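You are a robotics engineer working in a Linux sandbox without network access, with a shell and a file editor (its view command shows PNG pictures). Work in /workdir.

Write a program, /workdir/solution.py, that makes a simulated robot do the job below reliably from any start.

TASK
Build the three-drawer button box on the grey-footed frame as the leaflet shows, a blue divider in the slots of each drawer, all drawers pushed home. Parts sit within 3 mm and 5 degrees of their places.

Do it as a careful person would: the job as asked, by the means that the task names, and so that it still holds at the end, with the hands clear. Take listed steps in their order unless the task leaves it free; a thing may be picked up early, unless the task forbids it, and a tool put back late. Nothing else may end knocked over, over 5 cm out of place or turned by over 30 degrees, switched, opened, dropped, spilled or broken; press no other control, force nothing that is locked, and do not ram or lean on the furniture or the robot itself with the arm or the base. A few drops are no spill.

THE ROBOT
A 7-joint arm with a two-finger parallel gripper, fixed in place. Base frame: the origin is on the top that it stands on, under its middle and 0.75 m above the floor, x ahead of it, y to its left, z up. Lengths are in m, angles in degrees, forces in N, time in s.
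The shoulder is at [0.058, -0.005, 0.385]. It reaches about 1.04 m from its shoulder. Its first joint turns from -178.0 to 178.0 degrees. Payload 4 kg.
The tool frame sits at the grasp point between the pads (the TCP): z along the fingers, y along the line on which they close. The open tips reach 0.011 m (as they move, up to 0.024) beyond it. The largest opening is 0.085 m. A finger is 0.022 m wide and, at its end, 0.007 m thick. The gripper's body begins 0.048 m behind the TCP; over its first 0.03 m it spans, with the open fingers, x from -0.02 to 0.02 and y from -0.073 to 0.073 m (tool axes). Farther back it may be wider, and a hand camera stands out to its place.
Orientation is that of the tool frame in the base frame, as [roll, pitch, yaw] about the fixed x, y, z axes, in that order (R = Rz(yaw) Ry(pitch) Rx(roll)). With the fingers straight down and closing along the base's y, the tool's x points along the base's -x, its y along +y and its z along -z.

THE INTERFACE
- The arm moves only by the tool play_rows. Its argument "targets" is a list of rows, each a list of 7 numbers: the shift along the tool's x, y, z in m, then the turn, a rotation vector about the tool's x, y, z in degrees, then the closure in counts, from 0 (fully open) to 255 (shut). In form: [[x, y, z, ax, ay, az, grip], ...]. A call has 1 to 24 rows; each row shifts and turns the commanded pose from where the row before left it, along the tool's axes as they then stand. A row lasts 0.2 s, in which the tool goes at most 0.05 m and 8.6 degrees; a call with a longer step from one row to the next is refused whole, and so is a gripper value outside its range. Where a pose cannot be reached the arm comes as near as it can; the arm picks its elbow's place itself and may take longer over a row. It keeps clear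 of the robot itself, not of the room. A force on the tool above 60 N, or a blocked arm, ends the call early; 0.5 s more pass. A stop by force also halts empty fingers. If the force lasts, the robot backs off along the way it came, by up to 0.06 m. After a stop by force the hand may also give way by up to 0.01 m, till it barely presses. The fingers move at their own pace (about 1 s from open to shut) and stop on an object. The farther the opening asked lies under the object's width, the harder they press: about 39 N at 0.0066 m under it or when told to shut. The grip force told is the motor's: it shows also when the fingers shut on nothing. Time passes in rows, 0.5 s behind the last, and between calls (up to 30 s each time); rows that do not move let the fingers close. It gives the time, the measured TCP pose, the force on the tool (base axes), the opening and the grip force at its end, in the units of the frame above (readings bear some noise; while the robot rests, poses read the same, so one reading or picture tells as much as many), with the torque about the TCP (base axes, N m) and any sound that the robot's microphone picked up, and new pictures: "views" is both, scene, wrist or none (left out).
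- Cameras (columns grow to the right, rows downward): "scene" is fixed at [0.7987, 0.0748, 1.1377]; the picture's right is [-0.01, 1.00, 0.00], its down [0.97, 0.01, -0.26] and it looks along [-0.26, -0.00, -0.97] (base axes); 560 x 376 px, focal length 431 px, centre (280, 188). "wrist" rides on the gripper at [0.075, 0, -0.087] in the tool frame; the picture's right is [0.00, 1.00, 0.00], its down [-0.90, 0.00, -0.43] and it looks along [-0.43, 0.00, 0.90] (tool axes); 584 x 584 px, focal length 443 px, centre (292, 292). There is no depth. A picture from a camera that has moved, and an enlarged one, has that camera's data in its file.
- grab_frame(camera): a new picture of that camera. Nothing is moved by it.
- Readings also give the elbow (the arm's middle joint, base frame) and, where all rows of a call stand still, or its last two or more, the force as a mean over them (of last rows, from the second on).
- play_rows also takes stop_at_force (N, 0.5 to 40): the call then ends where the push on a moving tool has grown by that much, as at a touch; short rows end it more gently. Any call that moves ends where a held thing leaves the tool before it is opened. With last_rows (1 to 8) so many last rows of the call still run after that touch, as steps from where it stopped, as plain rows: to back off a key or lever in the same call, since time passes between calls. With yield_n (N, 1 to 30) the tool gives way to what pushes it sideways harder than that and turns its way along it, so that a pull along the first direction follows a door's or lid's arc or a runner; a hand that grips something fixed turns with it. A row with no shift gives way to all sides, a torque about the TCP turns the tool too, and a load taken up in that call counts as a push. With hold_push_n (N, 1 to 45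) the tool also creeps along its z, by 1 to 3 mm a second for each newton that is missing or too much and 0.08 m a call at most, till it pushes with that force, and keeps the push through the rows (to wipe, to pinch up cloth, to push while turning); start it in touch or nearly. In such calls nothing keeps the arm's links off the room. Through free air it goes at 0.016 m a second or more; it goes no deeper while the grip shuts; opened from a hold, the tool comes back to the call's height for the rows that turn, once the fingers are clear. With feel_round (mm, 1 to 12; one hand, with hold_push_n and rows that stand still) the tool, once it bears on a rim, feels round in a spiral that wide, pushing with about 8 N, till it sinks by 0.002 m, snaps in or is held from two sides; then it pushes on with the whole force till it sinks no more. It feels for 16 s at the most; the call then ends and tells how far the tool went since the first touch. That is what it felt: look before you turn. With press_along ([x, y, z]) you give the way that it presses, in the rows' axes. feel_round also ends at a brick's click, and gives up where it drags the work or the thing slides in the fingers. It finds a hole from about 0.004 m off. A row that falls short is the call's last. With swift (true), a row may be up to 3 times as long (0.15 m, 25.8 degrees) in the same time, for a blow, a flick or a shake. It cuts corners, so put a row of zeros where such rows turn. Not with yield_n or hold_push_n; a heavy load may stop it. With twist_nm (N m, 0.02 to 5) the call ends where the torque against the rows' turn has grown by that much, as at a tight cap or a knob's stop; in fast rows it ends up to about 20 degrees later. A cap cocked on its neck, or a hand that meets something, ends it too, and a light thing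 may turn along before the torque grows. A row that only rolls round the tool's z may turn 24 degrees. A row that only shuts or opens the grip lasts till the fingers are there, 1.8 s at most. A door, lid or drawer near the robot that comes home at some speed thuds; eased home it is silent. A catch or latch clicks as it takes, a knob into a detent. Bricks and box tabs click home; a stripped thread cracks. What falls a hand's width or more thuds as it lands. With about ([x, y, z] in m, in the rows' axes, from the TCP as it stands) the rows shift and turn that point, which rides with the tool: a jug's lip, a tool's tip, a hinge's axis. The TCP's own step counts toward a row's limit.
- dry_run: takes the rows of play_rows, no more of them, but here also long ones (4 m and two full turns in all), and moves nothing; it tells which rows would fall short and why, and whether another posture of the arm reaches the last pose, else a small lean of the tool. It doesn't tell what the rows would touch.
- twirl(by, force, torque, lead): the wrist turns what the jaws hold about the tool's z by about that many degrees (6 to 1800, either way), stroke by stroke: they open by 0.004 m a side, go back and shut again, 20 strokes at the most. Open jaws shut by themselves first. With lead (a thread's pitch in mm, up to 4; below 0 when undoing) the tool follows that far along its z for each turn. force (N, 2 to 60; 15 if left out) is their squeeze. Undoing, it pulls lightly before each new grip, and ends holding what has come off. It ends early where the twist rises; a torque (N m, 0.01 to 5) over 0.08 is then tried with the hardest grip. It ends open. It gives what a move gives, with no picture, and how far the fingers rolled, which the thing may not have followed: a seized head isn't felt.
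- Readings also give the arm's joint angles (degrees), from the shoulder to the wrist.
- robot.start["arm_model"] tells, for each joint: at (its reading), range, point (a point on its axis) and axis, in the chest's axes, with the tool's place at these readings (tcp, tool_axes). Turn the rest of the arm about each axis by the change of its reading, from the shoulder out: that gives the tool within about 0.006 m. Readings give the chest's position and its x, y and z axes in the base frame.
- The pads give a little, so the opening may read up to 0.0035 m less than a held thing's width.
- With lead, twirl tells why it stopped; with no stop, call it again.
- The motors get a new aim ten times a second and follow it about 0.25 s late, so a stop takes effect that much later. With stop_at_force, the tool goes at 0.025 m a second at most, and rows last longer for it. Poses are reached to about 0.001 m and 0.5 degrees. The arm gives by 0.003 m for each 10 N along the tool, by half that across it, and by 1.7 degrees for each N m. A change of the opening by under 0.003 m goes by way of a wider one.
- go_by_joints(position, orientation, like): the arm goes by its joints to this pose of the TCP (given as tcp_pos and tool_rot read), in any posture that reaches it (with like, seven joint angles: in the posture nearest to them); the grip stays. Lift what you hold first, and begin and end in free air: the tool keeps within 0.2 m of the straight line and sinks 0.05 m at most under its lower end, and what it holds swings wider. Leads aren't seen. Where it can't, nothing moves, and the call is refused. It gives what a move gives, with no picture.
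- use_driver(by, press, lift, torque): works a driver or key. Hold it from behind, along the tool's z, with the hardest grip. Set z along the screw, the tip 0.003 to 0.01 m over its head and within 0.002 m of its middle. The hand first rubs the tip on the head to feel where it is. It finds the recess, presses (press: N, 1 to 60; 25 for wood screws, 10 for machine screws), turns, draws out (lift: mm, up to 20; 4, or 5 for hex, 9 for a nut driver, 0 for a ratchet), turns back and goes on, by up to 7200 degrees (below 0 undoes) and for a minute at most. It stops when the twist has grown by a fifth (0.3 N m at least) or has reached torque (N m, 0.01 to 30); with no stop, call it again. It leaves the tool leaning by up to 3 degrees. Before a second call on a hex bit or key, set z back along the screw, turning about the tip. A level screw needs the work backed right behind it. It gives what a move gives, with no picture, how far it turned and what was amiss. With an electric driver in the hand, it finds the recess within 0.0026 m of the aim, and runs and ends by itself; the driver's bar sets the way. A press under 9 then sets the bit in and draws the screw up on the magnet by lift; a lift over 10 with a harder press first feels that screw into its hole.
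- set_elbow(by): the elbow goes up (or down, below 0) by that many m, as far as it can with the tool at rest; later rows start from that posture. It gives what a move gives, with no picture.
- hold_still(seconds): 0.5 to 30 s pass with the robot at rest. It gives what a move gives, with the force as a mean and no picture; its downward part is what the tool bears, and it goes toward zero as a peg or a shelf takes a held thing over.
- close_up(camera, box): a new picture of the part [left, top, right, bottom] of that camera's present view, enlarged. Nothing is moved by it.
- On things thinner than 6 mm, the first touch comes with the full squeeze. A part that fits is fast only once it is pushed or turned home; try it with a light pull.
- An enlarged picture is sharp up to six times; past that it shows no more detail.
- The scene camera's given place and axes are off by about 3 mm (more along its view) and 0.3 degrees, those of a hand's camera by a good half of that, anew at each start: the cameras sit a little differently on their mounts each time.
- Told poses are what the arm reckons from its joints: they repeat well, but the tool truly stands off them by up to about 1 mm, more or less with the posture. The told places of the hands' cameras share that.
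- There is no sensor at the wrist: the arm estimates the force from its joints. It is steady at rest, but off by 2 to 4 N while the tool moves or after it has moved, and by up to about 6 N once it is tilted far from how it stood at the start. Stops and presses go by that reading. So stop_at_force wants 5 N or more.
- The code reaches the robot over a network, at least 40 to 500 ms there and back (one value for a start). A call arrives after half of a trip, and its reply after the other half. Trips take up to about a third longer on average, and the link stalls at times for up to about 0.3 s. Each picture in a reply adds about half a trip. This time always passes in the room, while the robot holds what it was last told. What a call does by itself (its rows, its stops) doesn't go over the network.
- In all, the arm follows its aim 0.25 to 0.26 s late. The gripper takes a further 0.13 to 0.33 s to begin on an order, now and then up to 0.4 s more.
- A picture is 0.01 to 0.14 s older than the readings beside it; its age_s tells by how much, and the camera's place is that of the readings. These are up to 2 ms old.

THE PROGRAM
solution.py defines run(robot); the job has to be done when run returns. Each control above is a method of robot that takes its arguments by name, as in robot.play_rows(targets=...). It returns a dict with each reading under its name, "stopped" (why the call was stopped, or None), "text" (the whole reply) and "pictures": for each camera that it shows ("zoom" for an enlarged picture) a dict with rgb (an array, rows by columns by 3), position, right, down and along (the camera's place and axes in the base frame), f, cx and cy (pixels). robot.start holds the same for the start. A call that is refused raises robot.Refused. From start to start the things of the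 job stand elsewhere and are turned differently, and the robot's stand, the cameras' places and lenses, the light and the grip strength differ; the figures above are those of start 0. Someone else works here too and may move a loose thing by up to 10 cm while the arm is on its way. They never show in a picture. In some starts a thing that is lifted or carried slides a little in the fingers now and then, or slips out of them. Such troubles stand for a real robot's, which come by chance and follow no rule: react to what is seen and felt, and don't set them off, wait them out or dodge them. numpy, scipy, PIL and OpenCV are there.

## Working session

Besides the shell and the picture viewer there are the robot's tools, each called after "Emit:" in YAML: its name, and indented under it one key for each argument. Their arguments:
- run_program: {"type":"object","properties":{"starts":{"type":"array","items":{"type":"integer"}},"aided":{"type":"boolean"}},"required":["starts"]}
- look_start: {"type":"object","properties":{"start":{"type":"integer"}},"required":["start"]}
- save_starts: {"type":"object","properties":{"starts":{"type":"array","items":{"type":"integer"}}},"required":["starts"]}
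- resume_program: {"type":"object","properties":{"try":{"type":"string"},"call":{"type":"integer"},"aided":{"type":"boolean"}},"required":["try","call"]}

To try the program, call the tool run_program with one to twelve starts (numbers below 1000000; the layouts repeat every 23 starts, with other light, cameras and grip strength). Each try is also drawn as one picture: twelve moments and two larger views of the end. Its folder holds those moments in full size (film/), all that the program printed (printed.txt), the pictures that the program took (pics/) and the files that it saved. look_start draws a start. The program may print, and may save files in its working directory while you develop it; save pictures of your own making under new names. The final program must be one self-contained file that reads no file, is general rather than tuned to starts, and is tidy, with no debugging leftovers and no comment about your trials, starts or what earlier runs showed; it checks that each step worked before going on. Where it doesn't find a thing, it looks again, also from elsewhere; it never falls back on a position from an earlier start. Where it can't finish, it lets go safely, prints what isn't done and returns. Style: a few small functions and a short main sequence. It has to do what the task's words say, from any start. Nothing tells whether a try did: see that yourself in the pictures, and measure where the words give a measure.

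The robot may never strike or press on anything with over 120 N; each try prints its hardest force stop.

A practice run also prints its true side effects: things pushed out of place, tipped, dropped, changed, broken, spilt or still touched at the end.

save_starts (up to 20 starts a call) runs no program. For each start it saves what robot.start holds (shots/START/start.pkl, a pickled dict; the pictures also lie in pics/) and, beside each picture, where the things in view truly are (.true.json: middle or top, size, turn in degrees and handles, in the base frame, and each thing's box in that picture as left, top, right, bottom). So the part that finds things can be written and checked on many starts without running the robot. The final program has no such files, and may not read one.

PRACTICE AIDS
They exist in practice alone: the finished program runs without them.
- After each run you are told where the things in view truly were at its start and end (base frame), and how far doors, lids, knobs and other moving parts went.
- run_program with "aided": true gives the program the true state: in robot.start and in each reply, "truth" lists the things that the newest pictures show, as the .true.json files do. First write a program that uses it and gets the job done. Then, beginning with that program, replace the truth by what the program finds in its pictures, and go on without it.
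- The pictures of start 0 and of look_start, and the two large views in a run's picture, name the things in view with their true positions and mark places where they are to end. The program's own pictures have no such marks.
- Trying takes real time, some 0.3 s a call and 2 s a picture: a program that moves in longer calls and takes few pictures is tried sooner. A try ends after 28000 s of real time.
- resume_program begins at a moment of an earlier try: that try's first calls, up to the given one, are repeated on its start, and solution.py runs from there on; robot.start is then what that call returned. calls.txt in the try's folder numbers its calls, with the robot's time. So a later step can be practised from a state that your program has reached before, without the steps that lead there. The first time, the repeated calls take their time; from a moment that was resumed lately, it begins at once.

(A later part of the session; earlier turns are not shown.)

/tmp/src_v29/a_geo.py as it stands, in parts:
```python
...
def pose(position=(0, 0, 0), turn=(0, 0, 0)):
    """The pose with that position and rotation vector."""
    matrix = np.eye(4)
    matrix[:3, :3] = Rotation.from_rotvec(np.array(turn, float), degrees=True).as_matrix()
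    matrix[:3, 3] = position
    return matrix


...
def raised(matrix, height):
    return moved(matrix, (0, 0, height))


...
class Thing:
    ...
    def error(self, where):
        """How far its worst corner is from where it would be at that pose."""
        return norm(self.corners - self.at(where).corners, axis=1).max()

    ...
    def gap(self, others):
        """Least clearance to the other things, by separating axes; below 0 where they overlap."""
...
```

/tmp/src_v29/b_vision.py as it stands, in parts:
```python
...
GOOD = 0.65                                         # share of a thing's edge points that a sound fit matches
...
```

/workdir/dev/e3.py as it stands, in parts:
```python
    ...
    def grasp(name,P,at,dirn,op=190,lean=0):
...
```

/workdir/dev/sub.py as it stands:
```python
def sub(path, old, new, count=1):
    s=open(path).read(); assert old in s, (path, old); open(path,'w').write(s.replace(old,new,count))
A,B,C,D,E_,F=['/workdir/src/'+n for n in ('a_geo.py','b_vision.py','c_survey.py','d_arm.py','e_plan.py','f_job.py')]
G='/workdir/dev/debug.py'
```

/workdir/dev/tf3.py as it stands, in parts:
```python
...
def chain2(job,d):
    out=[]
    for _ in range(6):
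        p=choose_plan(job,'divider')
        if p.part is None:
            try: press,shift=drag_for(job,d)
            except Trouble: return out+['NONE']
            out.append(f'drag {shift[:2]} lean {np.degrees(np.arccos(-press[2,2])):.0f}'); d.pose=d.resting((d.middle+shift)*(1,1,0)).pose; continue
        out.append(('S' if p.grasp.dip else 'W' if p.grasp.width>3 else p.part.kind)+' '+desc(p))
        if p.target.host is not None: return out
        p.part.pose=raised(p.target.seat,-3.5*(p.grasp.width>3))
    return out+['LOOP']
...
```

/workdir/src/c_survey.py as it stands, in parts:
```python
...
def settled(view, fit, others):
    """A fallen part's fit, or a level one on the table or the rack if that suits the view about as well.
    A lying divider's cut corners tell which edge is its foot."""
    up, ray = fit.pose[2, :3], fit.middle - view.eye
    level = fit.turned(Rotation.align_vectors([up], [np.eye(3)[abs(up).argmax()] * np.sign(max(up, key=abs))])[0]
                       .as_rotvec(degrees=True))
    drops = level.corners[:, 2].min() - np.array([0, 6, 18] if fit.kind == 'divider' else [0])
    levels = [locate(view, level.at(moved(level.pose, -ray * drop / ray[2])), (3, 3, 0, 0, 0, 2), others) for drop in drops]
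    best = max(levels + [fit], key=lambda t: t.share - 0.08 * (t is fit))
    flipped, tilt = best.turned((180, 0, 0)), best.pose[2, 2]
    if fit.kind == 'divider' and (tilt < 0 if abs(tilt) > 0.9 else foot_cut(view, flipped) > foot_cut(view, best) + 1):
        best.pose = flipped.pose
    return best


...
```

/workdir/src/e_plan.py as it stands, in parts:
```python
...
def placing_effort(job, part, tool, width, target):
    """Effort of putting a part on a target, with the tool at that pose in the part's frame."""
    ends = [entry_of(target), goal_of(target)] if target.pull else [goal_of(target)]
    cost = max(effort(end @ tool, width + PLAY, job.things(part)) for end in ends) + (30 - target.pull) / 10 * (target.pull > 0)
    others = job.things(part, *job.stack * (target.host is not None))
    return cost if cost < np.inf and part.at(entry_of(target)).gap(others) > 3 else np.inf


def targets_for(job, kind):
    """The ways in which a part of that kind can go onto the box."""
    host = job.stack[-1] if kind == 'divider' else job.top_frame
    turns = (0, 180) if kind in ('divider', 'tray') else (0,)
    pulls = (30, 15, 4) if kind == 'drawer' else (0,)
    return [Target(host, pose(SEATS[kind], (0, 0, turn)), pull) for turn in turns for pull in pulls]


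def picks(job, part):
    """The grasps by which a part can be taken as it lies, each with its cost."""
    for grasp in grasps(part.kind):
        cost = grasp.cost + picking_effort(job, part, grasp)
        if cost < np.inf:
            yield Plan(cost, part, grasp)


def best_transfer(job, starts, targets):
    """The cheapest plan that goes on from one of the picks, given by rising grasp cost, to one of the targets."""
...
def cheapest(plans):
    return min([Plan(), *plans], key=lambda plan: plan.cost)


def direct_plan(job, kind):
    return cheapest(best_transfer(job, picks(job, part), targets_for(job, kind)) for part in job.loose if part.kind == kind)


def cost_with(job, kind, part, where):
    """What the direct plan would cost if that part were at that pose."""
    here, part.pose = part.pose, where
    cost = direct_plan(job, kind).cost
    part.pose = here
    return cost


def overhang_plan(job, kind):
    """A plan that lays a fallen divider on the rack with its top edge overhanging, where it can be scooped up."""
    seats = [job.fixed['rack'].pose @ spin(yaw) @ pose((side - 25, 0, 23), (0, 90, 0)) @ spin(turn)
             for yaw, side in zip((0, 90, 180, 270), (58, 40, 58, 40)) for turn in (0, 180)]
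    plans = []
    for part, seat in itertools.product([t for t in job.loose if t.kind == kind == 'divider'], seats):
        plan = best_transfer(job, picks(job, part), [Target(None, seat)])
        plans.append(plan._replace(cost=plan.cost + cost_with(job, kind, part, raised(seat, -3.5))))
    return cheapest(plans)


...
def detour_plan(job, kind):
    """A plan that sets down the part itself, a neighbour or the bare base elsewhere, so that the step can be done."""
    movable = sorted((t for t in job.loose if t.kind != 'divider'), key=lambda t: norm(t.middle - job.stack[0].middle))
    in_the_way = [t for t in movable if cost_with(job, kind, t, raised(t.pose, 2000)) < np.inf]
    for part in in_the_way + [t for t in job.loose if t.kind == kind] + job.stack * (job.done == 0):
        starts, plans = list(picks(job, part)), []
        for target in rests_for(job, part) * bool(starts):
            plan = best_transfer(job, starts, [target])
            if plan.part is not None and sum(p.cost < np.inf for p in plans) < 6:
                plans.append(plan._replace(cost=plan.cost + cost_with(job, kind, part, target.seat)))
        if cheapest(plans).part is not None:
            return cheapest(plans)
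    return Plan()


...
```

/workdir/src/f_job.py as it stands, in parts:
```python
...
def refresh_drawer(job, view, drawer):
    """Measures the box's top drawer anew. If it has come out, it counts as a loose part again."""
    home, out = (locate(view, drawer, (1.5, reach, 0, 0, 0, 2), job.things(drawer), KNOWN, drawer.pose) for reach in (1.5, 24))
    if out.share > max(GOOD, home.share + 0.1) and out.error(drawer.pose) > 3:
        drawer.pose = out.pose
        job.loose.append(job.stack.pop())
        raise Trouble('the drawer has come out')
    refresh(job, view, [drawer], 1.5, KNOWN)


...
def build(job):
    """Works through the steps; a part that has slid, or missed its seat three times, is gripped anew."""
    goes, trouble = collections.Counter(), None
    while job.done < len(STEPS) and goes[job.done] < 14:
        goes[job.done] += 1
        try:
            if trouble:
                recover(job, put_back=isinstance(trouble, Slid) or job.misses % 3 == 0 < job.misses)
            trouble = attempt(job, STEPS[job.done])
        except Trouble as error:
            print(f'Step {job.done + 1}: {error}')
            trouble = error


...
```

View /tmp/m126.png

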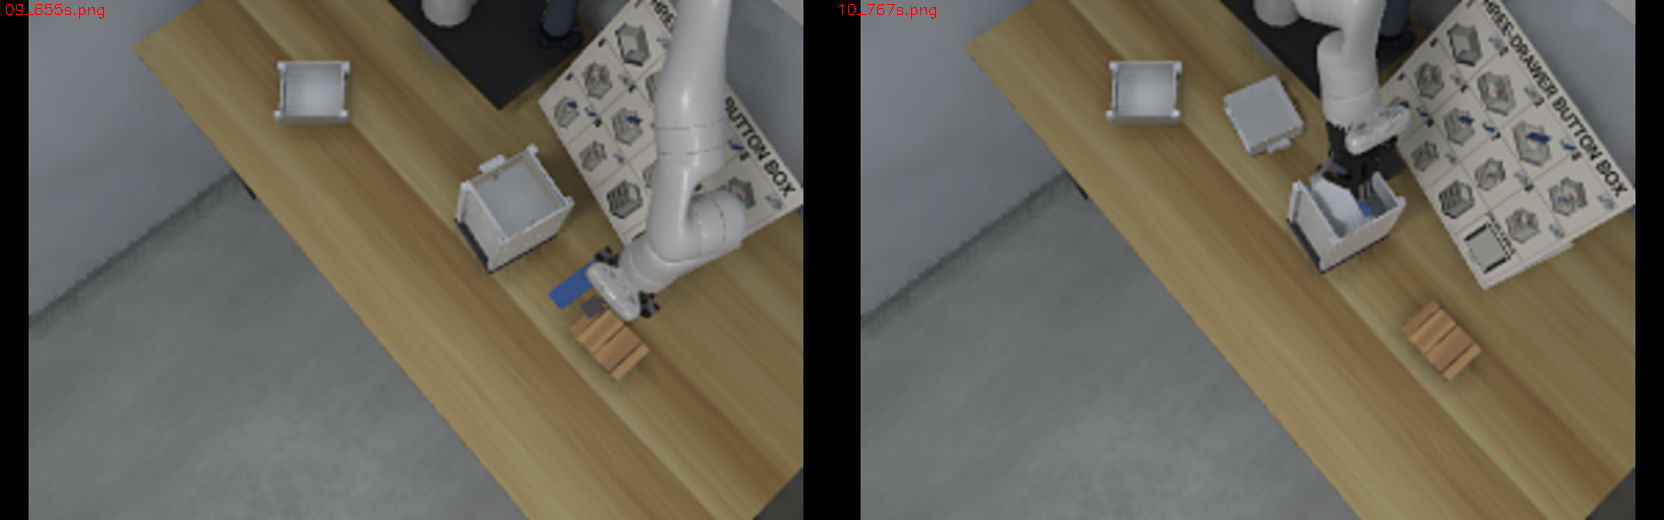

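```bash
cd /workdir && grep -B4 -A0 "divider did not go home" runs/0[123]*/printed.txt | grep "insert error\|in_hand" | cut -c1-200; echo; for r in runs/02[2-9]* runs/03*; do grep -h "refresh drawer share" $r/printed.txt | awk -v r=$r '{for(i=1;i<=NF;i++) if($i=="share"){ if ($(i+1)<0.72) print r, $0}}' | cut -c1-150; done; grep -h "refresh drawer share" runs/02[2-9]*/printed.txt runs/03*/printed.txt | wc -l
```

```text
runs/010_start0/printed.txt-[ 158.0 c89]    insert error divider 32.7 [ 0.3 -2.7 29.8] [-3.1 -0.2 -0. ]
runs/010_start0/printed.txt-[ 174.4 c99]    insert error divider 23.3 [ 0.5 -2.5 22.2] [-1.  -0.1 -0.1]
runs/010_start0/printed.txt-[ 190.9 c109]    insert error divider 29.5 [-0.3 -1.9 28.8] [ 0.7 -0.3  0.1]
runs/010_start0/printed.txt-[ 207.2 c119]    insert error divider 31.0 [ 0.4 -2.4 28.2] [-2.9 -0.1 -0.1]
runs/010_start0/printed.txt-[ 223.1 c129]    insert error divider 33.1 [ 0.9 -3.7 29. ] [-4.2 -0.   0. ]
runs/012_start0/printed.txt-[ 101.6 c47]    v18 in_hand divider share 0.75 n 180 d [-10.1   0.1   5.8] [0.33, 1.24, 0.0] SLID [190.5 526.5   nan]
runs/012_start0/printed.txt-[ 101.6 c47]    insert error divider 10.8 [-0.5 -7.9 -5.7] [1.6 0.4 0.1]
runs/012_start0/printed.txt-[ 120.9 c57]    v21 in_hand divider share 0.69 n 175 d [-11.9   0.2 -17.3] [0.47, 22.96, -0.06] SLID [191.5 526.5 331. ]
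runs/012_start0/printed.txt-[ 120.9 c57]    insert error divider 40.8 [-0.3  7.8 21. ] [22.9  0.4  0.1]
runs/012_start0/printed.txt-[ 140.9 c67]    v24 in_hand divider share 0.68 n 175 d [-12.3   0.3 -13.7] [0.41, 20.13, -0.17] SLID [191.5 526.5 309. ]
runs/012_start0/printed.txt-[ 140.9 c67]    insert error divider 34.1 [ 0.6  4.8 16. ] [19.9  0.5  0. ]
runs/012_start0/printed.txt-[ 161.1 c77]    v27 in_hand divider share 0.79 n 125 d [-10.3   0.1   6.1] [0.07, 1.5, 0.02] SLID [191.5 526.5   nan]
runs/012_start0/printed.txt-[ 161.1 c77]    insert error divider 11.3 [-0.4 -7.8 -6.6] [1.5 0.2 0.3]
runs/012_start0/printed.txt-[ 180.3 c87]    v30 in_hand divider share 0.67 n 174 d [-12.    0.1 -17.5] [0.43, 22.8, 0.06] SLID [191.5 526.5 330. ]
runs/012_start0/printed.txt-[ 180.3 c87]    insert error divider 40.5 [ 0.1  7.3 20.6] [22.9  0.5 -0. ]
runs/013_start0/printed.txt-[ 103.3 c48]    v18 in_hand divider share 0.78 n 96 d [-10.2   0.1   4.8] [-0.22, 2.04, -0.1] SLID [193.5 545.5   nan]
runs/013_start0/printed.txt-[ 103.3 c48]    insert error divider 10.6 [-0.3 -7.4 -5.6] [2.  0.1 0.1]
runs/013_start0/printed.txt-[ 122.3 c58]    v21 in_hand divider share 0.74 n 96 d [-10.3   0.    4.9] [-0.07, 2.17, 0.07] SLID [193.5 545.5   nan]
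runs/013_start0/printed.txt-[ 122.3 c58]    insert error divider 10.1 [-0.2 -7.  -5.3] [ 2.  -0.2 -0.1]
runs/013_start0/printed.txt-[ 141.4 c68]    v24 in_hand divider share 0.78 n 98 d [-9.2  0.1  5.1] [-0.1, 1.07, -0.05] SLID [187.5 537.5   nan]
runs/013_start0/printed.txt-[ 141.4 c68]    insert error divider 10.3 [ 0.9 -7.6 -6.1] [ 0.8 -0.2  0.2]
runs/013_start0/printed.txt-[ 160.6 c78]    v27 in_hand divider share 0.77 n 100 d [-9.4  0.1  5. ] [-0.09, 1.35, -0.01] SLID [187.5 537.5   nan]
runs/013_start0/printed.txt-[ 160.6 c78]    insert error divider 10.2 [-0.3 -7.5 -5.4] [ 1.5  0.2 -0.2]
runs/013_start0/printed.txt-[ 179.8 c88]    v30 in_hand divider share 0.73 n 100 d [-9.5  0.2  5.3] [-0.14, 1.17, -0.13] SLID [188.5 537.5   nan]
runs/013_start0/printed.txt-[ 179.8 c88]    insert error divider 10.6 [ 0.2 -7.9 -6.3] [ 0.8 -0.1 -0.1]
runs/017_start19/printed.txt-[ 595.0 c258]    v74 in_hand divider share 0.98 n 117 d [ 0.6 -0.  -1.8] [0.38, -4.28, -0.08] SLID [228.5 508.5 237. ]
runs/017_start19/printed.txt-[ 595.0 c258]    insert error divider 5.8 [ 0.2 -2.5 -0.7] [-4.6  0.3  0. ]
runs/017_start19/printed.txt-[ 613.9 c268]    v77 in_hand divider share 0.80 n 171 d [10.1  0.  -2.1] [0.3, -8.28, -0.25] SLID [169.5 510.5 238. ]
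runs/017_start19/printed.txt-[ 613.9 c268]    insert error divider 34.1 [ 1.2  3.9 25. ] [-8.4  0.3  0. ]
runs/017_start19/printed.txt-[ 787.8 c360]    v100 in_hand divider share 0.84 n 163 d [ 9.7  0.  -2.7] [0.33, -9.18, -0.13] SLID [179.5 511.5 241. ]
runs/017_start19/printed.txt-[ 787.8 c360]    insert error divider 34.6 [-0.5  3.  25. ] [-9.2  0.5 -0. ]
runs/017_start19/printed.txt-[ 819.7 c376]    v106 in_hand divider share 0.86 n 165 d [ 9.4  0.1 -0.1] [0.13, -5.9, -0.04] SLID [175.5 509.5 249. ]
runs/017_start19/printed.txt-[ 819.7 c376]    insert error divider 32.3 [ 1.3  1.2 25.5] [-6.8 -0.3  0.3]
runs/018_start11/printed.txt-[ 103.8 c49]    v20 in_hand divider share 1.00 n 129 d [-1.5  0.1  7. ] [0.06, 0.11, -0.07] SLID [168.5 540.5 200. ]
runs/018_start11/printed.txt-[ 103.8 c49]    insert error divider 40.7 [ 1.5 -5.1 35.2] [-5.5 -0.2 -0. ]
runs/018_start11/printed.txt-[ 122.5 c59]    v23 in_hand divider share 0.86 n 108 d [0.8 0.  2.5] [-0.12, 2.94, -0.06] SLID [197.5 541.5 260. ]
runs/018_start11/printed.txt-[ 122.5 c59]    insert error divider 9.0 [0.4 4.1 5.1] [ 3.  -0.1  0.4]
runs/018_start11/printed.txt-[ 139.0 c69]    v26 in_hand divider share 1.00 n 128 d [-1.2  0.2  7.4] [0.1, -3.09, -0.17] SLID [172.5 550.5 192. ]
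runs/018_start11/printed.txt-[ 139.0 c69]    insert error divider 41.2 [ 1.9 -5.2 32.9] [-8.5  0.1  0.2]
runs/018_start13/printed.txt-[ 454.3 c221]    v85 in_hand divider share 0.86 n 100 d [ 2.  -0.   1.8] [0.07, 1.74, 0.16] SLID [227.5 493.5   nan]
runs/018_start13/printed.txt-[ 454.3 c221]    insert error divider 6.1 [ 1.  -3.5  3.1] [-1.8 -0.2  0.3]
runs/018_start3/printed.txt-[ 415.8 c177]    v56 in_hand divider share 0.70 n 132 d [ 5.9 -0.1 -1.9] [-0.08, -2.39, 0.1] SLID [158.5 504.5 182. ]
runs/018_start3/printed.txt-[ 415.8 c177]    insert error divider 33.5 [-0.7  2.3 30.8] [-2.6  0.1 -0. ]
runs/018_start3/printed.txt-[ 435.7 c187]    v59 in_hand divider share 0.65 n 136 d [0.1 0.  0.8] [0.04, -0.72, -0.01] SLID [157.5 504.5 181. ]
runs/018_start3/printed.txt-[ 435.7 c187]    insert error divider 29.2 [-0.9 -1.3 28.6] [-0.6  0.4 -0. ]
runs/018_start3/printed.txt-[ 455.5 c197]    v62 in_hand divider share 0.67 n 132 d [ 5.8 -0.1 -2.2] [-0.06, -2.46, 0.07] SLID [158.5 505.5 181. ]
runs/018_start3/printed.txt-[ 455.5 c197]    insert error divider 33.4 [-0.8  2.4 30.7] [-2.6 -0.1  0. ]
runs/018_start3/printed.txt-[ 531.4 c232]    v71 in_hand divider share 0.64 n 106 d [ -7.3   0.  -23.8] [0.19, 30.51, -0.04] SLID [175.5 572.5 297. ]
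runs/018_start3/printed.txt-[ 531.4 c232]    insert error divider 56.0 [ 0.1  7.3 28.4] [30.5  0.1  0.1]
runs/018_start3/printed.txt-[ 555.2 c243]    v74 in_hand divider share 0.84 n 172 d [-1.8  0.1  8.4] [-0.1, -7.64, 0.14] SLID [175.5 571.5 231. ]
runs/018_start3/printed.txt-[ 555.2 c243]    insert error divider 50.6 [ -0.1 -11.2  37.7] [-12.6  -0.1  -0.1]
runs/018_start3/printed.txt-[ 581.0 c254]    v77 in_hand divider share 0.72 n 130 d [ 1.8  0.1 -0.3] [0.23, -0.69, 0.21] SLID [175.5 570.5 184. ]
runs/018_start3/printed.txt-[ 581.0 c254]    insert error divider 29.6 [ 0.   2.3 29.4] [ 0.2  0.1 -0. ]
runs/018_start3/printed.txt-[ 673.8 c296]    v88 in_hand divider share 0.96 n 104 d [ 5.2  0.  -1.2] [0.47, -2.9, 0.03] SLID [165.5 557.5 194. ]
runs/018_start3/printed.txt-[ 673.8 c296]    insert error divider 5.0 [-0.3  2.2 -0.1] [-2.9  0.3  0.1]
runs/022_start3/printed.txt-[ 495.9 c237]    v57 in_hand divider share 0.89 n 211 d [ 3.9 -0.1 -0.4] [0.25, -1.72, -0.39] SLID [172.5 532.5 181. ]
runs/022_start3/printed.txt-[ 495.9 c237]    insert error divider 35.9 [ 0.2  4.  34.9] [-0.8  0.2  0.4]
runs/022_start3/printed.txt-[ 532.0 c257]    v63 in_hand divider share 0.83 n 178 d [-0.4 -0.1 -6.3] [0.03, 4.65, -0.04] SLID [172.5 533.5 251. ]
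runs/022_start3/printed.txt-[ 532.0 c257]    insert error divider 54.3 [ 0.4  6.2 45.2] [9.4 0.2 0. ]
runs/022_start3/printed.txt-[ 552.7 c269]    v66 in_hand divider share 0.83 n 184 d [1.6 0.  7.4] [-0.11, -11.01, 0.17] SLID [172.5 542.5 207. ]
runs/022_start3/printed.txt-[ 552.7 c269]    insert error divider 39.0 [-0.2 -3.5 33.4] [-5.8 -0.1 -0.1]
runs/023_start10/printed.txt-[ 523.1 c256]    v58 in_hand divider share 0.79 n 115 d [ -4.7  -0.  -26.9] [0.1, 28.91, 0.07] SLID [174.5 573.5 300. ]
runs/023_start10/printed.txt-[ 523.1 c256]    insert error divider 57.7 [ 0.  11.7 31.1] [29.1  0.1 -0.2]
runs/023_start10/printed.txt-[ 541.0 c268]    v61 in_hand divider share 0.64 n 109 d [-0.  -0.5  0. ] [-0.28, 0.0, -0.37]  [189.5 563.5 203. ]
runs/023_start10/printed.txt-[ 541.0 c268]    insert error divider 49.5 [-0.2 -5.4 44. ] [-5.6 -0.3  0.3]
runs/026_start5/printed.txt-[ 369.7 c63]    v33 in_hand divider share 0.67 n 194 d [ 0.   0.7 -0. ] [0.72, 0.0, -0.77]  [ 87.5 487.5 213. ]
runs/026_start5/printed.txt-[ 369.7 c63]    insert error divider 33.2 [-0.1 -1.2 32.6] [0.6 0.9 0.6]
runs/026_start5/printed.txt-[ 398.3 c78]    v36 in_hand divider share 0.81 n 105 d [ 1.9  0.2 -1.1] [0.17, -0.73, 0.17] SLID [150.5 522.5 257. ]
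runs/026_start5/printed.txt-[ 398.3 c78]    insert error divider 8.1 [-0.2  2.1  7.1] [-0.6  0.   0.3]
runs/026_start5/printed.txt-[ 415.2 c90]    v39 in_hand divider share 0.91 n 140 d [-0. -0. -0.] [-0.07, 0.0, 0.07]  [152.5 522.5 256. ]
runs/026_start5/printed.txt-[ 415.2 c90]    insert error divider 48.0 [ 1.7 -2.1 43.4] [-4.8 -0.1  0.1]
runs/026_start5/printed.txt-[ 463.5 c114]    v43 in_hand divider share 0.86 n 109 d [0. 0. 0.] [0.25, 0.0, -0.03]  [163.5 547.5 191. ]
runs/026_start5/printed.txt-[ 463.5 c114]    insert error divider 49.3 [-0.9 -3.  44.4] [-5.1  0.2  0.1]
runs/026_start5/printed.txt-[ 479.2 c126]    v46 in_hand divider share 0.95 n 110 d [-0. -0.  0.] [-0.14, -0.0, -0.02]  [163.5 546.5 193. ]
runs/026_start5/printed.txt-[ 479.2 c126]    insert error divider 48.8 [ 0.1 -3.5 44. ] [-5.  -0.5  0.2]
runs/026_start5/printed.txt-[ 494.8 c138]    v49 in_hand divider share 0.94 n 109 d [-0.  0.  0.] [0.14, 0.0, -0.01]  [163.5 546.5 193. ]
runs/026_start5/printed.txt-[ 494.8 c138]    insert error divider 48.1 [-0.5 -2.8 43.5] [-4.9  0.3  0. ]
runs/026_start5/printed.txt-[ 548.5 c165]    v53 in_hand divider share 0.97 n 156 d [-0. -0. -0.] [0.02, -0.0, 0.02]  [166.5 548.5 199. ]
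runs/026_start5/printed.txt-[ 548.5 c165]    insert error divider 48.4 [ 0.   2.4 43.8] [ 4.8 -0.  -0.1]
runs/026_start5/printed.txt-[ 572.9 c181]    v56 in_hand divider share 0.89 n 109 d [-0.  0.  0.] [-0.01, -0.0, -0.0]  [167.5 547.5 197. ]
runs/026_start5/printed.txt-[ 572.9 c181]    insert error divider 48.5 [ 1.2 -2.4 44. ] [-4.7 -0.2 -0.1]
runs/026_start5/printed.txt-[ 597.0 c197]    v59 in_hand divider share 1.00 n 129 d [-0. -0.  0.] [-0.23, 0.0, 0.01]  [151.5 547.5 165. ]
runs/026_start5/printed.txt-[ 597.0 c197]    insert error divider 49.3 [ 0.7  2.6 44.4] [ 5.2 -0.1  0.1]
runs/026_start5/printed.txt-[ 649.6 c224]    v63 in_hand divider share 0.98 n 109 d [-0. -0.  0.] [-0.0, 0.0, -0.0]  [164.5 544.5 194. ]
runs/026_start5/printed.txt-[ 649.6 c224]    insert error divider 48.2 [ 0.  -3.5 43.6] [-4.8 -0.1  0.1]
runs/026_start5/printed.txt-[ 673.7 c240]    v66 in_hand divider share 0.97 n 157 d [ 0.  -0.1  0. ] [-0.81, 0.0, 0.05]  [145.5 545.5 162. ]
runs/026_start5/printed.txt-[ 673.7 c240]    insert error divider 48.9 [-0.1  2.3 44.3] [ 4.8 -0.7 -0.3]
runs/026_start5/printed.txt-[ 698.0 c256]    v69 in_hand divider share 0.97 n 109 d [-0.  0.  0.] [0.2, 0.0, 0.0]  [164.5 545.5 194. ]
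runs/026_start5/printed.txt-[ 698.0 c256]    insert error divider 48.5 [ 0.  -2.7 43.7] [-5.   0.3 -0. ]
runs/032_start20/printed.txt-[ 754.2 c345]    v71 in_hand divider share 0.67 n 151 d [0. 0. 0.] [0.07, 0.0, 0.08]  [257.5   nan 284. ]
runs/032_start20/printed.txt-[ 754.2 c345]    insert error divider 20.1 [ 0.3  1.1 19.9] [0.1 0.3 0. ]

runs/022_start9 [ 331.5 c181]    v45 refresh drawer share 0.71 n 157 d [-0.1  0.6 -0. ] [-0.03, 0.02, -0.14] [272.5 315.5  62. ] yaw -71.81 tilt -0.09
runs/024_start21 [ 396.9 c220]    v54 refresh drawer share 0.64 n 175 d [-1.2 -1.3  0.1] [-0.05, -0.04, 1.13] [579.9 240.7 112.4] yaw 173.87 tilt 0.05
runs/026_start5 [ 357.3 c55]    v31 refresh drawer share 0.71 n 276 d [ 0.3 -2.   0.5] [0.05, -0.0, 0.12] [363.3 119.8  61.7] yaw 37.34 tilt -0.08,0.2
runs/026_start5 [ 387.9 c73]    v35 refresh drawer share 0.70 n 174 d [1.2 1.4 0.1] [-0.0, 0.0, -0.96] [362.  120.8  61.2] yaw 36.19 tilt 0.03,0.01
runs/026_start5 [ 404.6 c82]    v37 refresh drawer share 0.60 n 281 d [0.1 2.5 0. ] [-0.01, -0.0, -0.84] [360.5 123.   61.5] yaw 36.18 tilt 0.03,0.12
runs/026_start5 [ 409.2 c85]    v38 refresh drawer share 0.52 n 242 d [-0.5  2.5 -0.3] [-0.02, -0.04, -1.01] [360.1 122.6  61.2] yaw 36.01 tilt 0.07,0
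runs/026_start5 [ 453.5 c106]    v41 refresh drawer share 0.59 n 275 d [0.1 2.8 0. ] [-0.01, -0.0, -0.86] [360.2 123.1  61.3] yaw 36.10 tilt 0.04,0.10
runs/026_start5 [ 457.4 c109]    v42 refresh drawer share 0.63 n 235 d [-0.1 -1.1  0. ] [0.01, -0.02, -0.83] [362.4 119.9  61.3] yaw 36.12 tilt 0.06,0
runs/026_start5 [ 469.1 c118]    v44 refresh drawer share 0.61 n 276 d [0.2 2.6 0. ] [0.0, -0.01, -0.93] [360.4 122.8  61.3] yaw 36.03 tilt -0.00,0.04
runs/026_start5 [ 473.0 c121]    v45 refresh drawer share 0.62 n 233 d [0.2 2.9 0.1] [-0.01, -0.02, -0.8] [360.2 123.1  61.3] yaw 36.16 tilt 0.01,0.03
runs/026_start5 [ 484.6 c130]    v47 refresh drawer share 0.62 n 275 d [0.2 2.6 0. ] [-0.0, -0.02, -0.8] [360.3 122.8  61.6] yaw 36.15 tilt 0.01,0.04
runs/026_start5 [ 488.6 c133]    v48 refresh drawer share 0.63 n 227 d [ 0.3  3.1 -0.2] [-0.01, -0.02, -0.74] [360.1 123.3  61.4] yaw 36.21 tilt 0.01,
runs/026_start5 [ 538.4 c157]    v51 refresh drawer share 0.59 n 297 d [ 0.2 -1.9 -0. ] [-0.0, -0.01, -0.79] [363.  119.3  61.4] yaw 36.25 tilt -0.01,
runs/026_start5 [ 542.3 c160]    v52 refresh drawer share 0.60 n 267 d [ 0.3 -1.8 -0.2] [0.02, -0.02, -0.73] [363.  119.4  61.3] yaw 36.31 tilt 0.00,0
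runs/026_start5 [ 563.0 c173]    v54 refresh drawer share 0.71 n 265 d [ 0.4 -1.4  0.1] [0.0, -0.01, -0.8] [362.9 119.8  61.4] yaw 36.13 tilt -0.03,0.
runs/026_start5 [ 566.8 c176]    v55 refresh drawer share 0.60 n 235 d [-0.2 -2.   0. ] [-0.01, -0.03, 0.12] [364.  118.1  61.4] yaw 36.25 tilt 0.01,0
runs/026_start5 [ 587.1 c189]    v57 refresh drawer share 0.55 n 303 d [ 0.4 -2.4  0. ] [-0.0, -0.01, -0.77] [363.6 119.   61.3] yaw 36.28 tilt -0.03,
runs/026_start5 [ 590.9 c192]    v58 refresh drawer share 0.60 n 271 d [ 0.4 -2.1 -0.1] [0.01, -0.02, -0.75] [363.4 119.2  61.3] yaw 36.30 tilt -0.02,
runs/026_start5 [ 639.7 c216]    v61 refresh drawer share 0.63 n 277 d [ 0.4 -1.5  0. ] [0.0, -0.02, -0.64] [363.  119.8  61.3] yaw 36.29 tilt -0.04,0
runs/026_start5 [ 643.4 c219]    v62 refresh drawer share 0.68 n 220 d [ 0.2 -0.4  0. ] [-0.01, -0.03, -0.48] [362.3 120.5  61.3] yaw 36.46 tilt -0.02
runs/026_start5 [ 663.9 c232]    v64 refresh drawer share 0.58 n 295 d [ 0.4 -2.   0. ] [-0.01, -0.01, -0.47] [363.3 119.4  61.1] yaw 36.51 tilt -0.05
runs/026_start5 [ 667.7 c235]    v65 refresh drawer share 0.55 n 274 d [ 0.5 -2.1  0.1] [0.01, -0.03, -0.42] [363.5 119.4  61.2] yaw 36.56 tilt -0.03,
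runs/026_start5 [ 688.0 c248]    v67 refresh drawer share 0.67 n 272 d [ 0.4 -1.   0. ] [0.0, -0.01, -0.39] [362.7 120.1  61.1] yaw 36.62 tilt 0.02,0.
runs/026_start5 [ 691.8 c251]    v68 refresh drawer share 0.70 n 223 d [0.1 0.6 0.2] [-0.01, -0.03, -0.03] [362.4 120.6  61.2] yaw 36.59 tilt 0.05,0.0
runs/032_start20 [ 761.5 c349]    v72 refresh drawer share 0.48 n 251 d [-2.2  0.5  0.1] [0.0, 0.02, 0.5] [239.9 375.1 111.7] yaw -9.63 tilt 0.00,-0.1
runs/032_start20 [ 766.7 c352]    v73 refresh drawer share 0.63 n 145 d [-2.9  3.  -0. ] [-0.06, 0.0, 0.07] [239.6 377.7 111.6] yaw -10.05 tilt 0.02,-
runs/032_start20 [ 792.0 c363]    v75 refresh drawer share 0.44 n 355 d [-0.2 -1.9  0.1] [0.01, 0.0, 1.23] [241.4 372.4 111.7] yaw -8.89 tilt 0.02,-0.
runs/032_start6 [ 123.5 c62]    v20 refresh drawer share 0.71 n 348 d [-0.4  0.1  0.4] [0.0, 0.05, -0.2] [388.3 148.5  11.6] yaw 131.75 tilt 0.02,0.15
296
```

```bash
cd /workdir && awk '/LET GO ON/{f=1} f' runs/032_start0/printed.txt | cut -c1-230 | head -52; echo; awk '/attempt 7/{f=1} f' runs/032_start11/printed.txt | cut -c1-230 | head -42
```

```text
[ 457.2 c254] LET GO ON PURPOSE divider [554.1 257.6 233.6]
Step 8: let go on purpose
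[ 457.2 c254] recover put_back False w 0.0
[ 459.6 c256] attempt 7 divider
[ 459.6 c256] survey {'divider': 1}
[ 463.6 c260]    v59 identify divider share 0.50 surplus 3 blue 0.01 n 218 [555.  233.2   6.1] yaw 0.98 tilt 0.13,-0.08
[ 463.6 c260]    v59 free divider share 0.97 surplus 114 mid [533.4 233.1  21.5] up [-1.0, -0.0, 0.02]
[ 463.6 c260]    v59 fallen divider share 0.96 surplus 113 blue 0.98 mid [533.4 233.1  21.3] low 19.8 up [-1.0, 0.0, 0.0]
[ 463.6 c260] fetch divider [552.4 233.4  21.3] yaw -159.61 tilt -57.30,0.02 at [-20.3 -15.   19. ] down [-0. -0. -1.] roll 0 w 38 dip 0 cost 21.3 joints [23.4 36.2 -8.9 62.   6.2 82.  82.5] DETOUR to [553.6 287.3  21.9] yaw -169.
[ 476.0 c263]    v60 sight divider share 0.95 n 203 d [1.3 0.1 0.1] [0.1, -0.17, -0.04] [552.2 233.3  20.1] yaw 177.62 tilt -57.30,-0.01
[ 476.0 c263]    v60 free divider share 0.96 surplus 91 mid [533.1 233.   19.3] up [-1.0, 0.01, 0.05]
[ 476.0 c263]    v60 fallen divider share 0.94 surplus 100 blue 0.97 mid [533.2 233.   20.1] low 18.5 up [-1.0, -0.0, 0.0]
[ 476.0 c263]    fetch error divider 1.3 [1.2 0.1 0.1] [ 0.1 -0.1 -0. ]
[ 483.1 c266]    ease 51 left [-0.6  0.1 -1.8] [0.2 0.  0.1] F [-1.2, 1.0, 3.8]
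[ 487.1 c269] set_down w 38.0
[ 494.1 c272]    STOP stopped in row 10: the held thing left the tool; the command [-1.1, 0.8, -1.0] [0.5512, 0.3115, 0.218] [36.8, 46.4, 8.9, 71.9, -7.3, 62.4, 18.0]
[ 494.1 c272]    TEXT ['heard: thud']
[ 494.1 c272]    ease 211 left [  -0.5   -0.3 -178.9] [-0.  -0.   0.2] F [-1.1, 0.8, -1.0]
[ 494.1 c272] let_go [553.6 287.3  21.9] yaw -169.20 tilt -57.30,0.10 joints [36.8 46.4  8.9 71.9 -7.3 62.4 18. ] ideal [32.6 47.   0.  70.4  0.  62.7 12.6]
[ 495.5 c273] attempt 7 divider
[ 495.5 c273] fetch divider [553.6 287.3  21.9] yaw -169.20 tilt -57.30,0.10 at [ -0.  -35.6  55. ] down [ 0.3 -0.7 -0.7] roll 0 w 3 dip 16 cost 13.8 joints [36.8 46.4  8.9 71.9 -7.3 62.3 18. ]
[ 500.5 c276]    v61 sight divider share 0.65 n 146 d [ 16.9  -6.1 -12.3] [-0.06, -0.01, 0.01] [566.6 282.9   5. ] yaw -168.30 tilt -57.30,0.11
[ 500.5 c276]    v61 free divider share 0.50 surplus 7 mid [557.3 307.7  21. ] up [-0.98, -0.16, 0.07]
[ 500.5 c276]    v61 fallen divider share 0.66 surplus 24 blue 0.00 mid [553.3 297.7   7.8] low 6.3 up [-1.0, 0.0, 0.0]
Step 8: the divider is not where it was
[ 500.5 c276] recover put_back False w 18.1
[ 502.0 c277] attempt 7 divider
[ 502.0 c277] survey {'divider': 1}
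[ 507.2 c282]    v64 identify divider share 0.00 surplus -inf blue 0.12 n 0 [456. 430.   6.] yaw -143.37 tilt 0.00,0.00
[ 507.2 c282]    v64 free divider share 0.16 surplus -47 mid [431.  388.   -0.8] up [-0.99, 0.09, -0.12]
[ 507.2 c282]    v64 fallen divider share 0.53 surplus 7 blue 0.80 mid [441.8 382.1  20.3] low 18.7 up [-1.0, -0.0, -0.0]
[ 507.2 c282] park (0, 25)
[ 514.8 c285]    v65 find_leaflet leaflet share 0.84 n 232 d [ 0.8 -5.7 -2.4] [0.18, 1.51, -2.58] [371.5 323.6   0.8] yaw 57.01 tilt -0.02,-28.49
[ 514.8 c286]    v66 identify divider share 0.46 surplus 6 blue 0.89 n 217 [437.5 390.2   5.9] yaw -32.94 tilt 0.01,0.03
[ 514.8 c286]    v66 free divider share 0.93 surplus 107 mid [441.6 387.6  11.4] up [-0.98, 0.03, -0.2]
[ 514.8 c286]    v66 fallen divider share 0.93 surplus 107 blue 0.92 mid [441.6 387.6  11.4] low 4.6 up [-0.98, 0.03, -0.2]
No divider can be taken as things lie
[ 514.8 c286] drag [441.6 387.6  11.4] up [-1.   0.  -0.2] along 56
[ 530.0 c290]    STOP stopped in row 9: the force on the tool changed by as much a [-0.5, 1.8, 0.6] [0.4476, 0.3823, 0.0278] [15.2, 73.0, -18.3, 73.0, -24.1, 53.4, -50.3]
[ 530.0 c290]    ease 40 left [-0.4 -0.4 -9.8] [-0.1 -0.1  0.2] F [-0.5, 1.8, 0.6]
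[ 532.0 c291] attempt 7 divider
[ 532.0 c291] survey {'divider': 1}
[ 536.1 c295]    v68 identify divider share 0.61 surplus 22 blue 0.75 n 199 [492.6 373.3   9.3] yaw 146.44 tilt -0.29,-0.01
[ 536.1 c295]    v68 free divider share 0.79 surplus 68 mid [473.9 389.3   1.2] up [-1.0, 0.01, 0.01]
[ 536.1 c295]    v68 fallen divider share 0.79 surplus 68 blue 0.96 mid [473.9 389.3   1.2] low -0.8 up [-1.0, 0.01, 0.01]
No divider can be taken as things lie
[ 536.1 c295] drag [473.9 389.3   1.2] up [-1.  0.  0.] along 56
[ 549.3 c297]    STOP stopped in row 7: the force on the tool changed by as much a [-0.2, 0.9, 1.2] [0.4942, 0.4188, 0.0267] [41.7, 65.6, -4.1, 69.8, 5.0, 44.8, -46.8]
[ 549.3 c297]    ease 41 left [ -0.7  -0.5 -19.7] [-0.1  0.2  0.1] F [-0.2, 0.9, 1.2]
[ 550.7 c298] attempt 7 divider
[ 550.7 c298] survey {'divider': 1}
[ 554.8 c302]    v70 identify divider share 0.23 surplus -74 blue 0.00 n 218 [526.8 315.    6. ] yaw -44.84 tilt 0.00,0.00

[ 387.9 c214] attempt 7 divider
No divider can be taken as things lie
[ 387.9 c214] drag [341.7 151.6   2.6] up [-1. -0. -0.] along 94
[ 407.6 c218]    STOP stopped in row 14: the force on the tool changed by as much  [-0.5, -1.8, -0.7] [0.3419, 0.1526, 0.0269] [28.0, 50.8, -0.2, 129.8, -25.1, -0.2, -3.0]
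[ 407.6 c218]    ease 198 left [ -0.2  -1.  -18.8] [0.2 0.4 0. ] F [-0.5, -1.8, -0.7]
[ 409.0 c219] attempt 7 divider
[ 409.0 c219] survey {'divider': 1}
[ 413.1 c223]    v54 identify divider share 0.24 surplus -41 blue 0.04 n 199 [403.6 143.3   5.8] yaw -176.53 tilt -0.00,-0.00
[ 413.1 c223]    v54 free divider share 0.95 surplus 101 mid [372. 151.   2.] up [-1.0, 0.01, -0.02]
[ 413.1 c223]    v54 fallen divider share 0.94 surplus 98 blue 0.97 mid [371.9 150.9   1.7] low 0.1 up [-1.0, -0.0, 0.0]
[ 413.1 c223] fetch divider [352.9 149.8   1.6] yaw 1.13 tilt -57.30,-0.01 at [-20.3   0.   19. ] down [ 0.  0. -1.] roll 0 w 38 dip 0 cost 11.9 joints [ 37.6  29.7  16.6 122.5 -16.4  30.4  -8.8] DETOUR to [287.9 151.   21.8] yaw 
[ 425.4 c226]    elbow [50.5, 30.9, 28.5, 134.3, -40.4, 22.5, -73.7]
[ 427.5 c228]    v55 sight divider share 0.94 n 220 d [ 0.2 -0.1  0.1] [-0.1, 0.0, 0.03] [353.1 149.7   1.4] yaw 9.94 tilt -57.30,0.03
[ 427.5 c228]    v55 free divider share 0.95 surplus 111 mid [372.1 150.9   1.6] up [-1.0, -0.0, -0.02]
[ 427.5 c228]    v55 fallen divider share 0.96 surplus 112 blue 0.97 mid [372.1 151.    1.3] low -0.3 up [-1.0, 0.0, -0.0]
[ 427.5 c228]    fetch error divider 0.7 [0.3 0.  0.2] [-0.1  0.3  0.1]
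[ 433.8 c231]    STOP stopped in row 7: the force on the tool changed by as much a [-1.9, -2.7, 2.3] [0.3721, 0.1515, 0.0206] [29.2, 52.0, 5.1, 125.2, -53.3, 5.3, -59.6]
[ 433.8 c231]    ease 27 left [ 0.1 -0.5 -3. ] [ 0.2  0.  -0.1] F [-1.9, -2.7, 2.3]
[ 437.7 c234] set_down w 38.0
[ 442.4 c236]    ease 45 left [-0.4 -0.5 -1.9] [ 0.1  0.  -0.1] F [-3.4, -1.4, 5.1]
[ 442.4 c236] let_go [353.2 150.    1.6] yaw 93.40 tilt -57.30,0.07 joints [ 29.6  51.6   5.3 125.4 -53.7   5.4 -59.3] ideal [  26.4   51.7    0.   124.4    0.     3.9 -113.1]
[ 444.1 c237] attempt 7 divider
[ 444.1 c237] fetch divider [353.2 150.    1.6] yaw 93.40 tilt -57.30,0.07 at [-20.3   0.   19. ] down [-0.  0. -1.] roll 0 w 38 dip 0 cost 11.8 joints [ 29.7  51.6   5.6 125.3 -53.6   5.7 -59.4] DETOUR to [288.3 151.9  22.2] yaw 
[ 451.8 c239]    elbow [44.5, 31.9, 25.4, 125.6, -28.7, 27.8, -83.1]
[ 454.0 c241]    v56 sight divider share 0.97 n 164 d [0.4 0.6 0.2] [-0.26, 0.02, -0.13] [353.4 150.6   1.1] yaw -102.32 tilt -57.30,-0.06
[ 454.0 c241]    v56 free divider share 0.97 surplus 85 mid [372.3 151.9   1.3] up [-1.0, -0.01, -0.01]
[ 454.0 c241]    v56 fallen divider share 0.97 surplus 85 blue 0.97 mid [372.3 151.9   1.2] low -0.5 up [-1.0, -0.0, -0.0]
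[ 454.0 c241]    fetch error divider 1.0 [0.4 0.6 0.2] [-0.3  0.  -0.2]
[ 458.3 c243]    STOP stopped in row 5: the force on the tool changed by as much a [-1.3, -3.4, 0.7] [0.3732, 0.152, 0.0207] [28.8, 52.0, 3.8, 125.0, -40.9, 4.2, -72.2]
[ 458.3 c243]    ease 15 left [-0.9 -0.1 -3.2] [-0.  -0.2 -0.3] F [-1.3, -3.4, 0.7]
[ 462.4 c246] set_down w 38.0
[ 467.5 c248]    ease 46 left [ 0.1  0.2 -0.2] [0.1 0.1 0. ] F [-0.8, -0.7, -1.3]
[ 467.5 c248] let_go [288.3 151.9  22.2] yaw -85.11 tilt -57.30,-0.16 joints [ 27.6  48.5  -5.2 135.8 -45.   -5.8 -76. ] ideal [  32.3   48.2    0.   135.1    0.    -3.1 -122.1]
[ 469.0 c249] attempt 7 divider
[ 469.0 c249] fetch divider [288.3 151.9  22.2] yaw -85.11 tilt -57.30,-0.16 at [ 0.  0. 53.] down [-0.7 -0.  -0.7] roll 0 w 3 dip 16 cost 8.4 joints [ 27.6  48.5  -5.2 135.8 -45.   -5.8 -76. ]
[ 478.7 c253]    elbow [0.6, 27.9, -2.9, 127.1, -40.5, 40.3, 49.8]
[ 485.2 c257]    v57 sight divider share 0.96 n 218 d [ 3.7 -0.4 -0.3] [-0.44, -0.24, -0.17] [288.  151.5  18.5] yaw -52.57 tilt -57.29,-0.33
[ 485.2 c257]    v57 free divider share 0.97 surplus 114 mid [306.9 151.7  18.6] up [-1.0, -0.01, 0.01]
[ 485.2 c257]    v57 fallen divider share 0.97 surplus 114 blue 0.96 mid [307.1 151.7  18.8] low 17.0 up [-1.0, -0.0, 0.01]
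[ 485.2 c257]    fetch error divider 3.6 [ 3.6 -0.3 -0.2] [-0.3 -0.3 -0. ]
[ 492.8 c260]    ease 19 left [0.4 0.3 0. ] [-0.3  0.1 -0.1] F [-1.3, -1.9, 0.8]
[ 495.9 c262] insert divider pull 0 misses 0 w 2.7 joints [ 11.2  63.8 -10.7  93.   -3.9  66.8  73.6]
```

```bash
cd /workdir && cat > /tmp/e6.py <<'EOF'
exec(open('/workdir/dev/sub.py').read())
sub(E_, '''def direct_plan(job, kind):
    return cheapest(best_transfer(job, picks(job, part), targets_for(job, kind)) for part in job.loose if part.kind == kind)


def cost_with(job, kind, part, where):
    """What the direct plan would cost if that part were at that pose."""
    here, part.pose = part.pose, where
    cost = direct_plan(job, kind).cost
    part.pose = here
    return cost
''', '''@contextlib.contextmanager
def supposing(part, where):
    here, part.pose = part.pose, where
    yield
    part.pose = here


def direct_plan(job, kind):
    """A plan that takes a part straight to the box. A scooped part sits too vaguely in the fingers for that."""
    return cheapest(best_transfer(job, (pick for pick in picks(job, part) if not pick.grasp.dip), targets_for(job, kind))
                    for part in job.loose if part.kind == kind)
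''')
sub(E_, '''        plans.append(plan._replace(cost=plan.cost + cost_with(job, kind, part, raised(seat, -3.5))))
''', '''        with supposing(part, raised(seat, -4.5)):
            plans.append(plan._replace(cost=plan.cost + cheapest(p for p in picks(job, part) if p.grasp.dip).cost))
''')
sub(E_, '''    movable = sorted(''', '''    def cost_with(part, where):
        with supposing(part, where):
            return direct_plan(job, kind).cost

    movable = sorted(''')
sub(E_, "cost_with(job, kind, t, raised(t.pose, 2000))", "cost_with(t, raised(t.pose, 2000))")
sub(E_, "cost_with(job, kind, part, target.seat)", "cost_with(part, target.seat)")
sub(E_, "pose((side - 25, 0, 23), (0, 90, 0))", "pose((side - 25, 0, 24), (0, 90, 0))")
sub(E_, ".gap(others) > 3 else np.inf", ".gap(others) > 2.5 else np.inf")
sub(C, "key=lambda t: t.share - 0.08 * (t is fit))", "key=lambda t: t.share + t.surplus / 400 - 0.08 * (t is fit))")
sub(F, '''    if out.share > max(GOOD, home.share + 0.1) and out.error(drawer.pose) > 3:
''', '''    if out.share > max(GOOD, home.share + 0.1) and out.error(drawer.pose) > 3 or max(out.share, home.share) < 0.55:
''')
sub(F, "goes[job.done] < 14", "goes[job.done] < 20")
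EOF
python3 /tmp/e6.py; sed -i 's/-3.5\*(p.grasp.width>3)/-4.5*(p.grasp.width>3)/' dev/tf3.py; (timeout 400 python3 dev/tf3.py 0 6 3 9 > /tmp/o1.txt 2>&1 & timeout 400 python3 dev/tf3.py 11 17 18 20 > /tmp/o2.txt 2>&1; wait); cat /tmp/o1.txt /tmp/o2.txt; grep -h "refresh drawer share" runs/02[2-4,7-9]*/printed.txt runs/03*/printed.txt | awk '{for(i=1;i<=NF;i++) if($i=="n") print $(i+1)}' | sort -n | head -5 | tr '\n' ' '
```

```text
0 r 599 z 20 W 12.8 | S 11.3 L15 | divider 1.1 6.9s
0 r 643 z 2 W 11.7 | S 11.1 L15 | divider 1.1 6.2s
0 r 498 z 2 drag [ 0. 40.] lean 0 | W 11.6 | S 11.1 L15 | divider 1.1 13.5s
0 r 492 z 2 drag [-20.   34.6] lean 0 | W 11.7 | S 11.3 L15 | divider 1.1 12.3s
6 r 683 z 20 W 14.0 | S 12.2 L30 | divider 1.1 5.9s
6 r 795 z 2 W 18.1 | S 12.2 L-30 | divider 1.1 5.9s
6 r 525 z 2 W 12.7 | S 12.2 L30 | divider 1.1 6.2s
6 r 511 z 2 W 13.5 | S 12.2 L-30 | divider 1.1 6.5s
3 r 772 z 20 drag [-69.3 -40. ] lean 20 | drag [-40.   0.] lean 20 | W 23.5 | S 16.3 L30 | divider 1.1 17.3s
3 r 678 z 2 W 24.6 | S 16.3 L30 | divider 1.1 6.2s
3 r 565 z 2 W 20.1 | S 16.3 L30 | divider 1.1 6.5s
3 r 608 z 2 W 24.7 | S 16.3 L30 | divider 1.1 5.9s
9 r 770 z 20 W 17.3 | S 10.0 | divider 1.1 6.9s
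9 r 613 z 2 W 10.6 | S 10.0 | divider 1.1 6.2s
9 r 772 z 2 drag [ -0. -80.] lean 20 | W 11.8 | S 10.0 | divider 1.1 10.1s
9 r 609 z 2 W 10.6 | S 10.0 | divider 1.1 5.7s
11 r 285 z 20 S 12.1 | divider 1.1 1.9s
11 r 295 z 2 W 11.7 | S 10.0 | divider 1.1 7.4s
11 r 357 z 2 W 12.9 | S 10.0 | divider 1.1 7.4s
11 r 368 z 2 W 11.4 | S 10.0 | divider 1.1 7.8s
17 r 255 z 20 W 15.8 | S 12.2 L30 | divider 1.1 5.0s
17 r 325 z 2 W 12.2 | S 10.0 | divider 1.1 5.5s
17 r 375 z 2 W 11.6 | S 10.0 | divider 1.1 6.9s
17 r 397 z 2 drag [ 0. 80.] lean 0 | W 12.2 | S 10.0 | divider 1.1 11.5s
18 r 663 z 20 W 14.3 | S 12.2 L30 | divider 1.1 6.3s
18 r 793 z 2 NONE 4.4s
18 r 552 z 2 W 13.7 | S 13.2 L-30 | divider 1.1 5.5s
18 r 578 z 2 W 13.7 | S 12.2 L30 | divider 1.1 7.0s
20 r 656 z 20 W 14.3 | S 12.2 L30 | divider 1.1 6.3s
20 r 792 z 2 drag [  -0. -130.] lean 40 | W 13.1 | S 12.2 L30 | divider 1.1 10.7s
20 r 537 z 2 W 14.6 | S 12.2 L30 | divider 1.1 7.1s
20 r 575 z 2 drag [40.  0.] lean 0 | W 16.9 | S 12.2 L30 | divider 1.1 11.4s
62 62 63 63 84 
```

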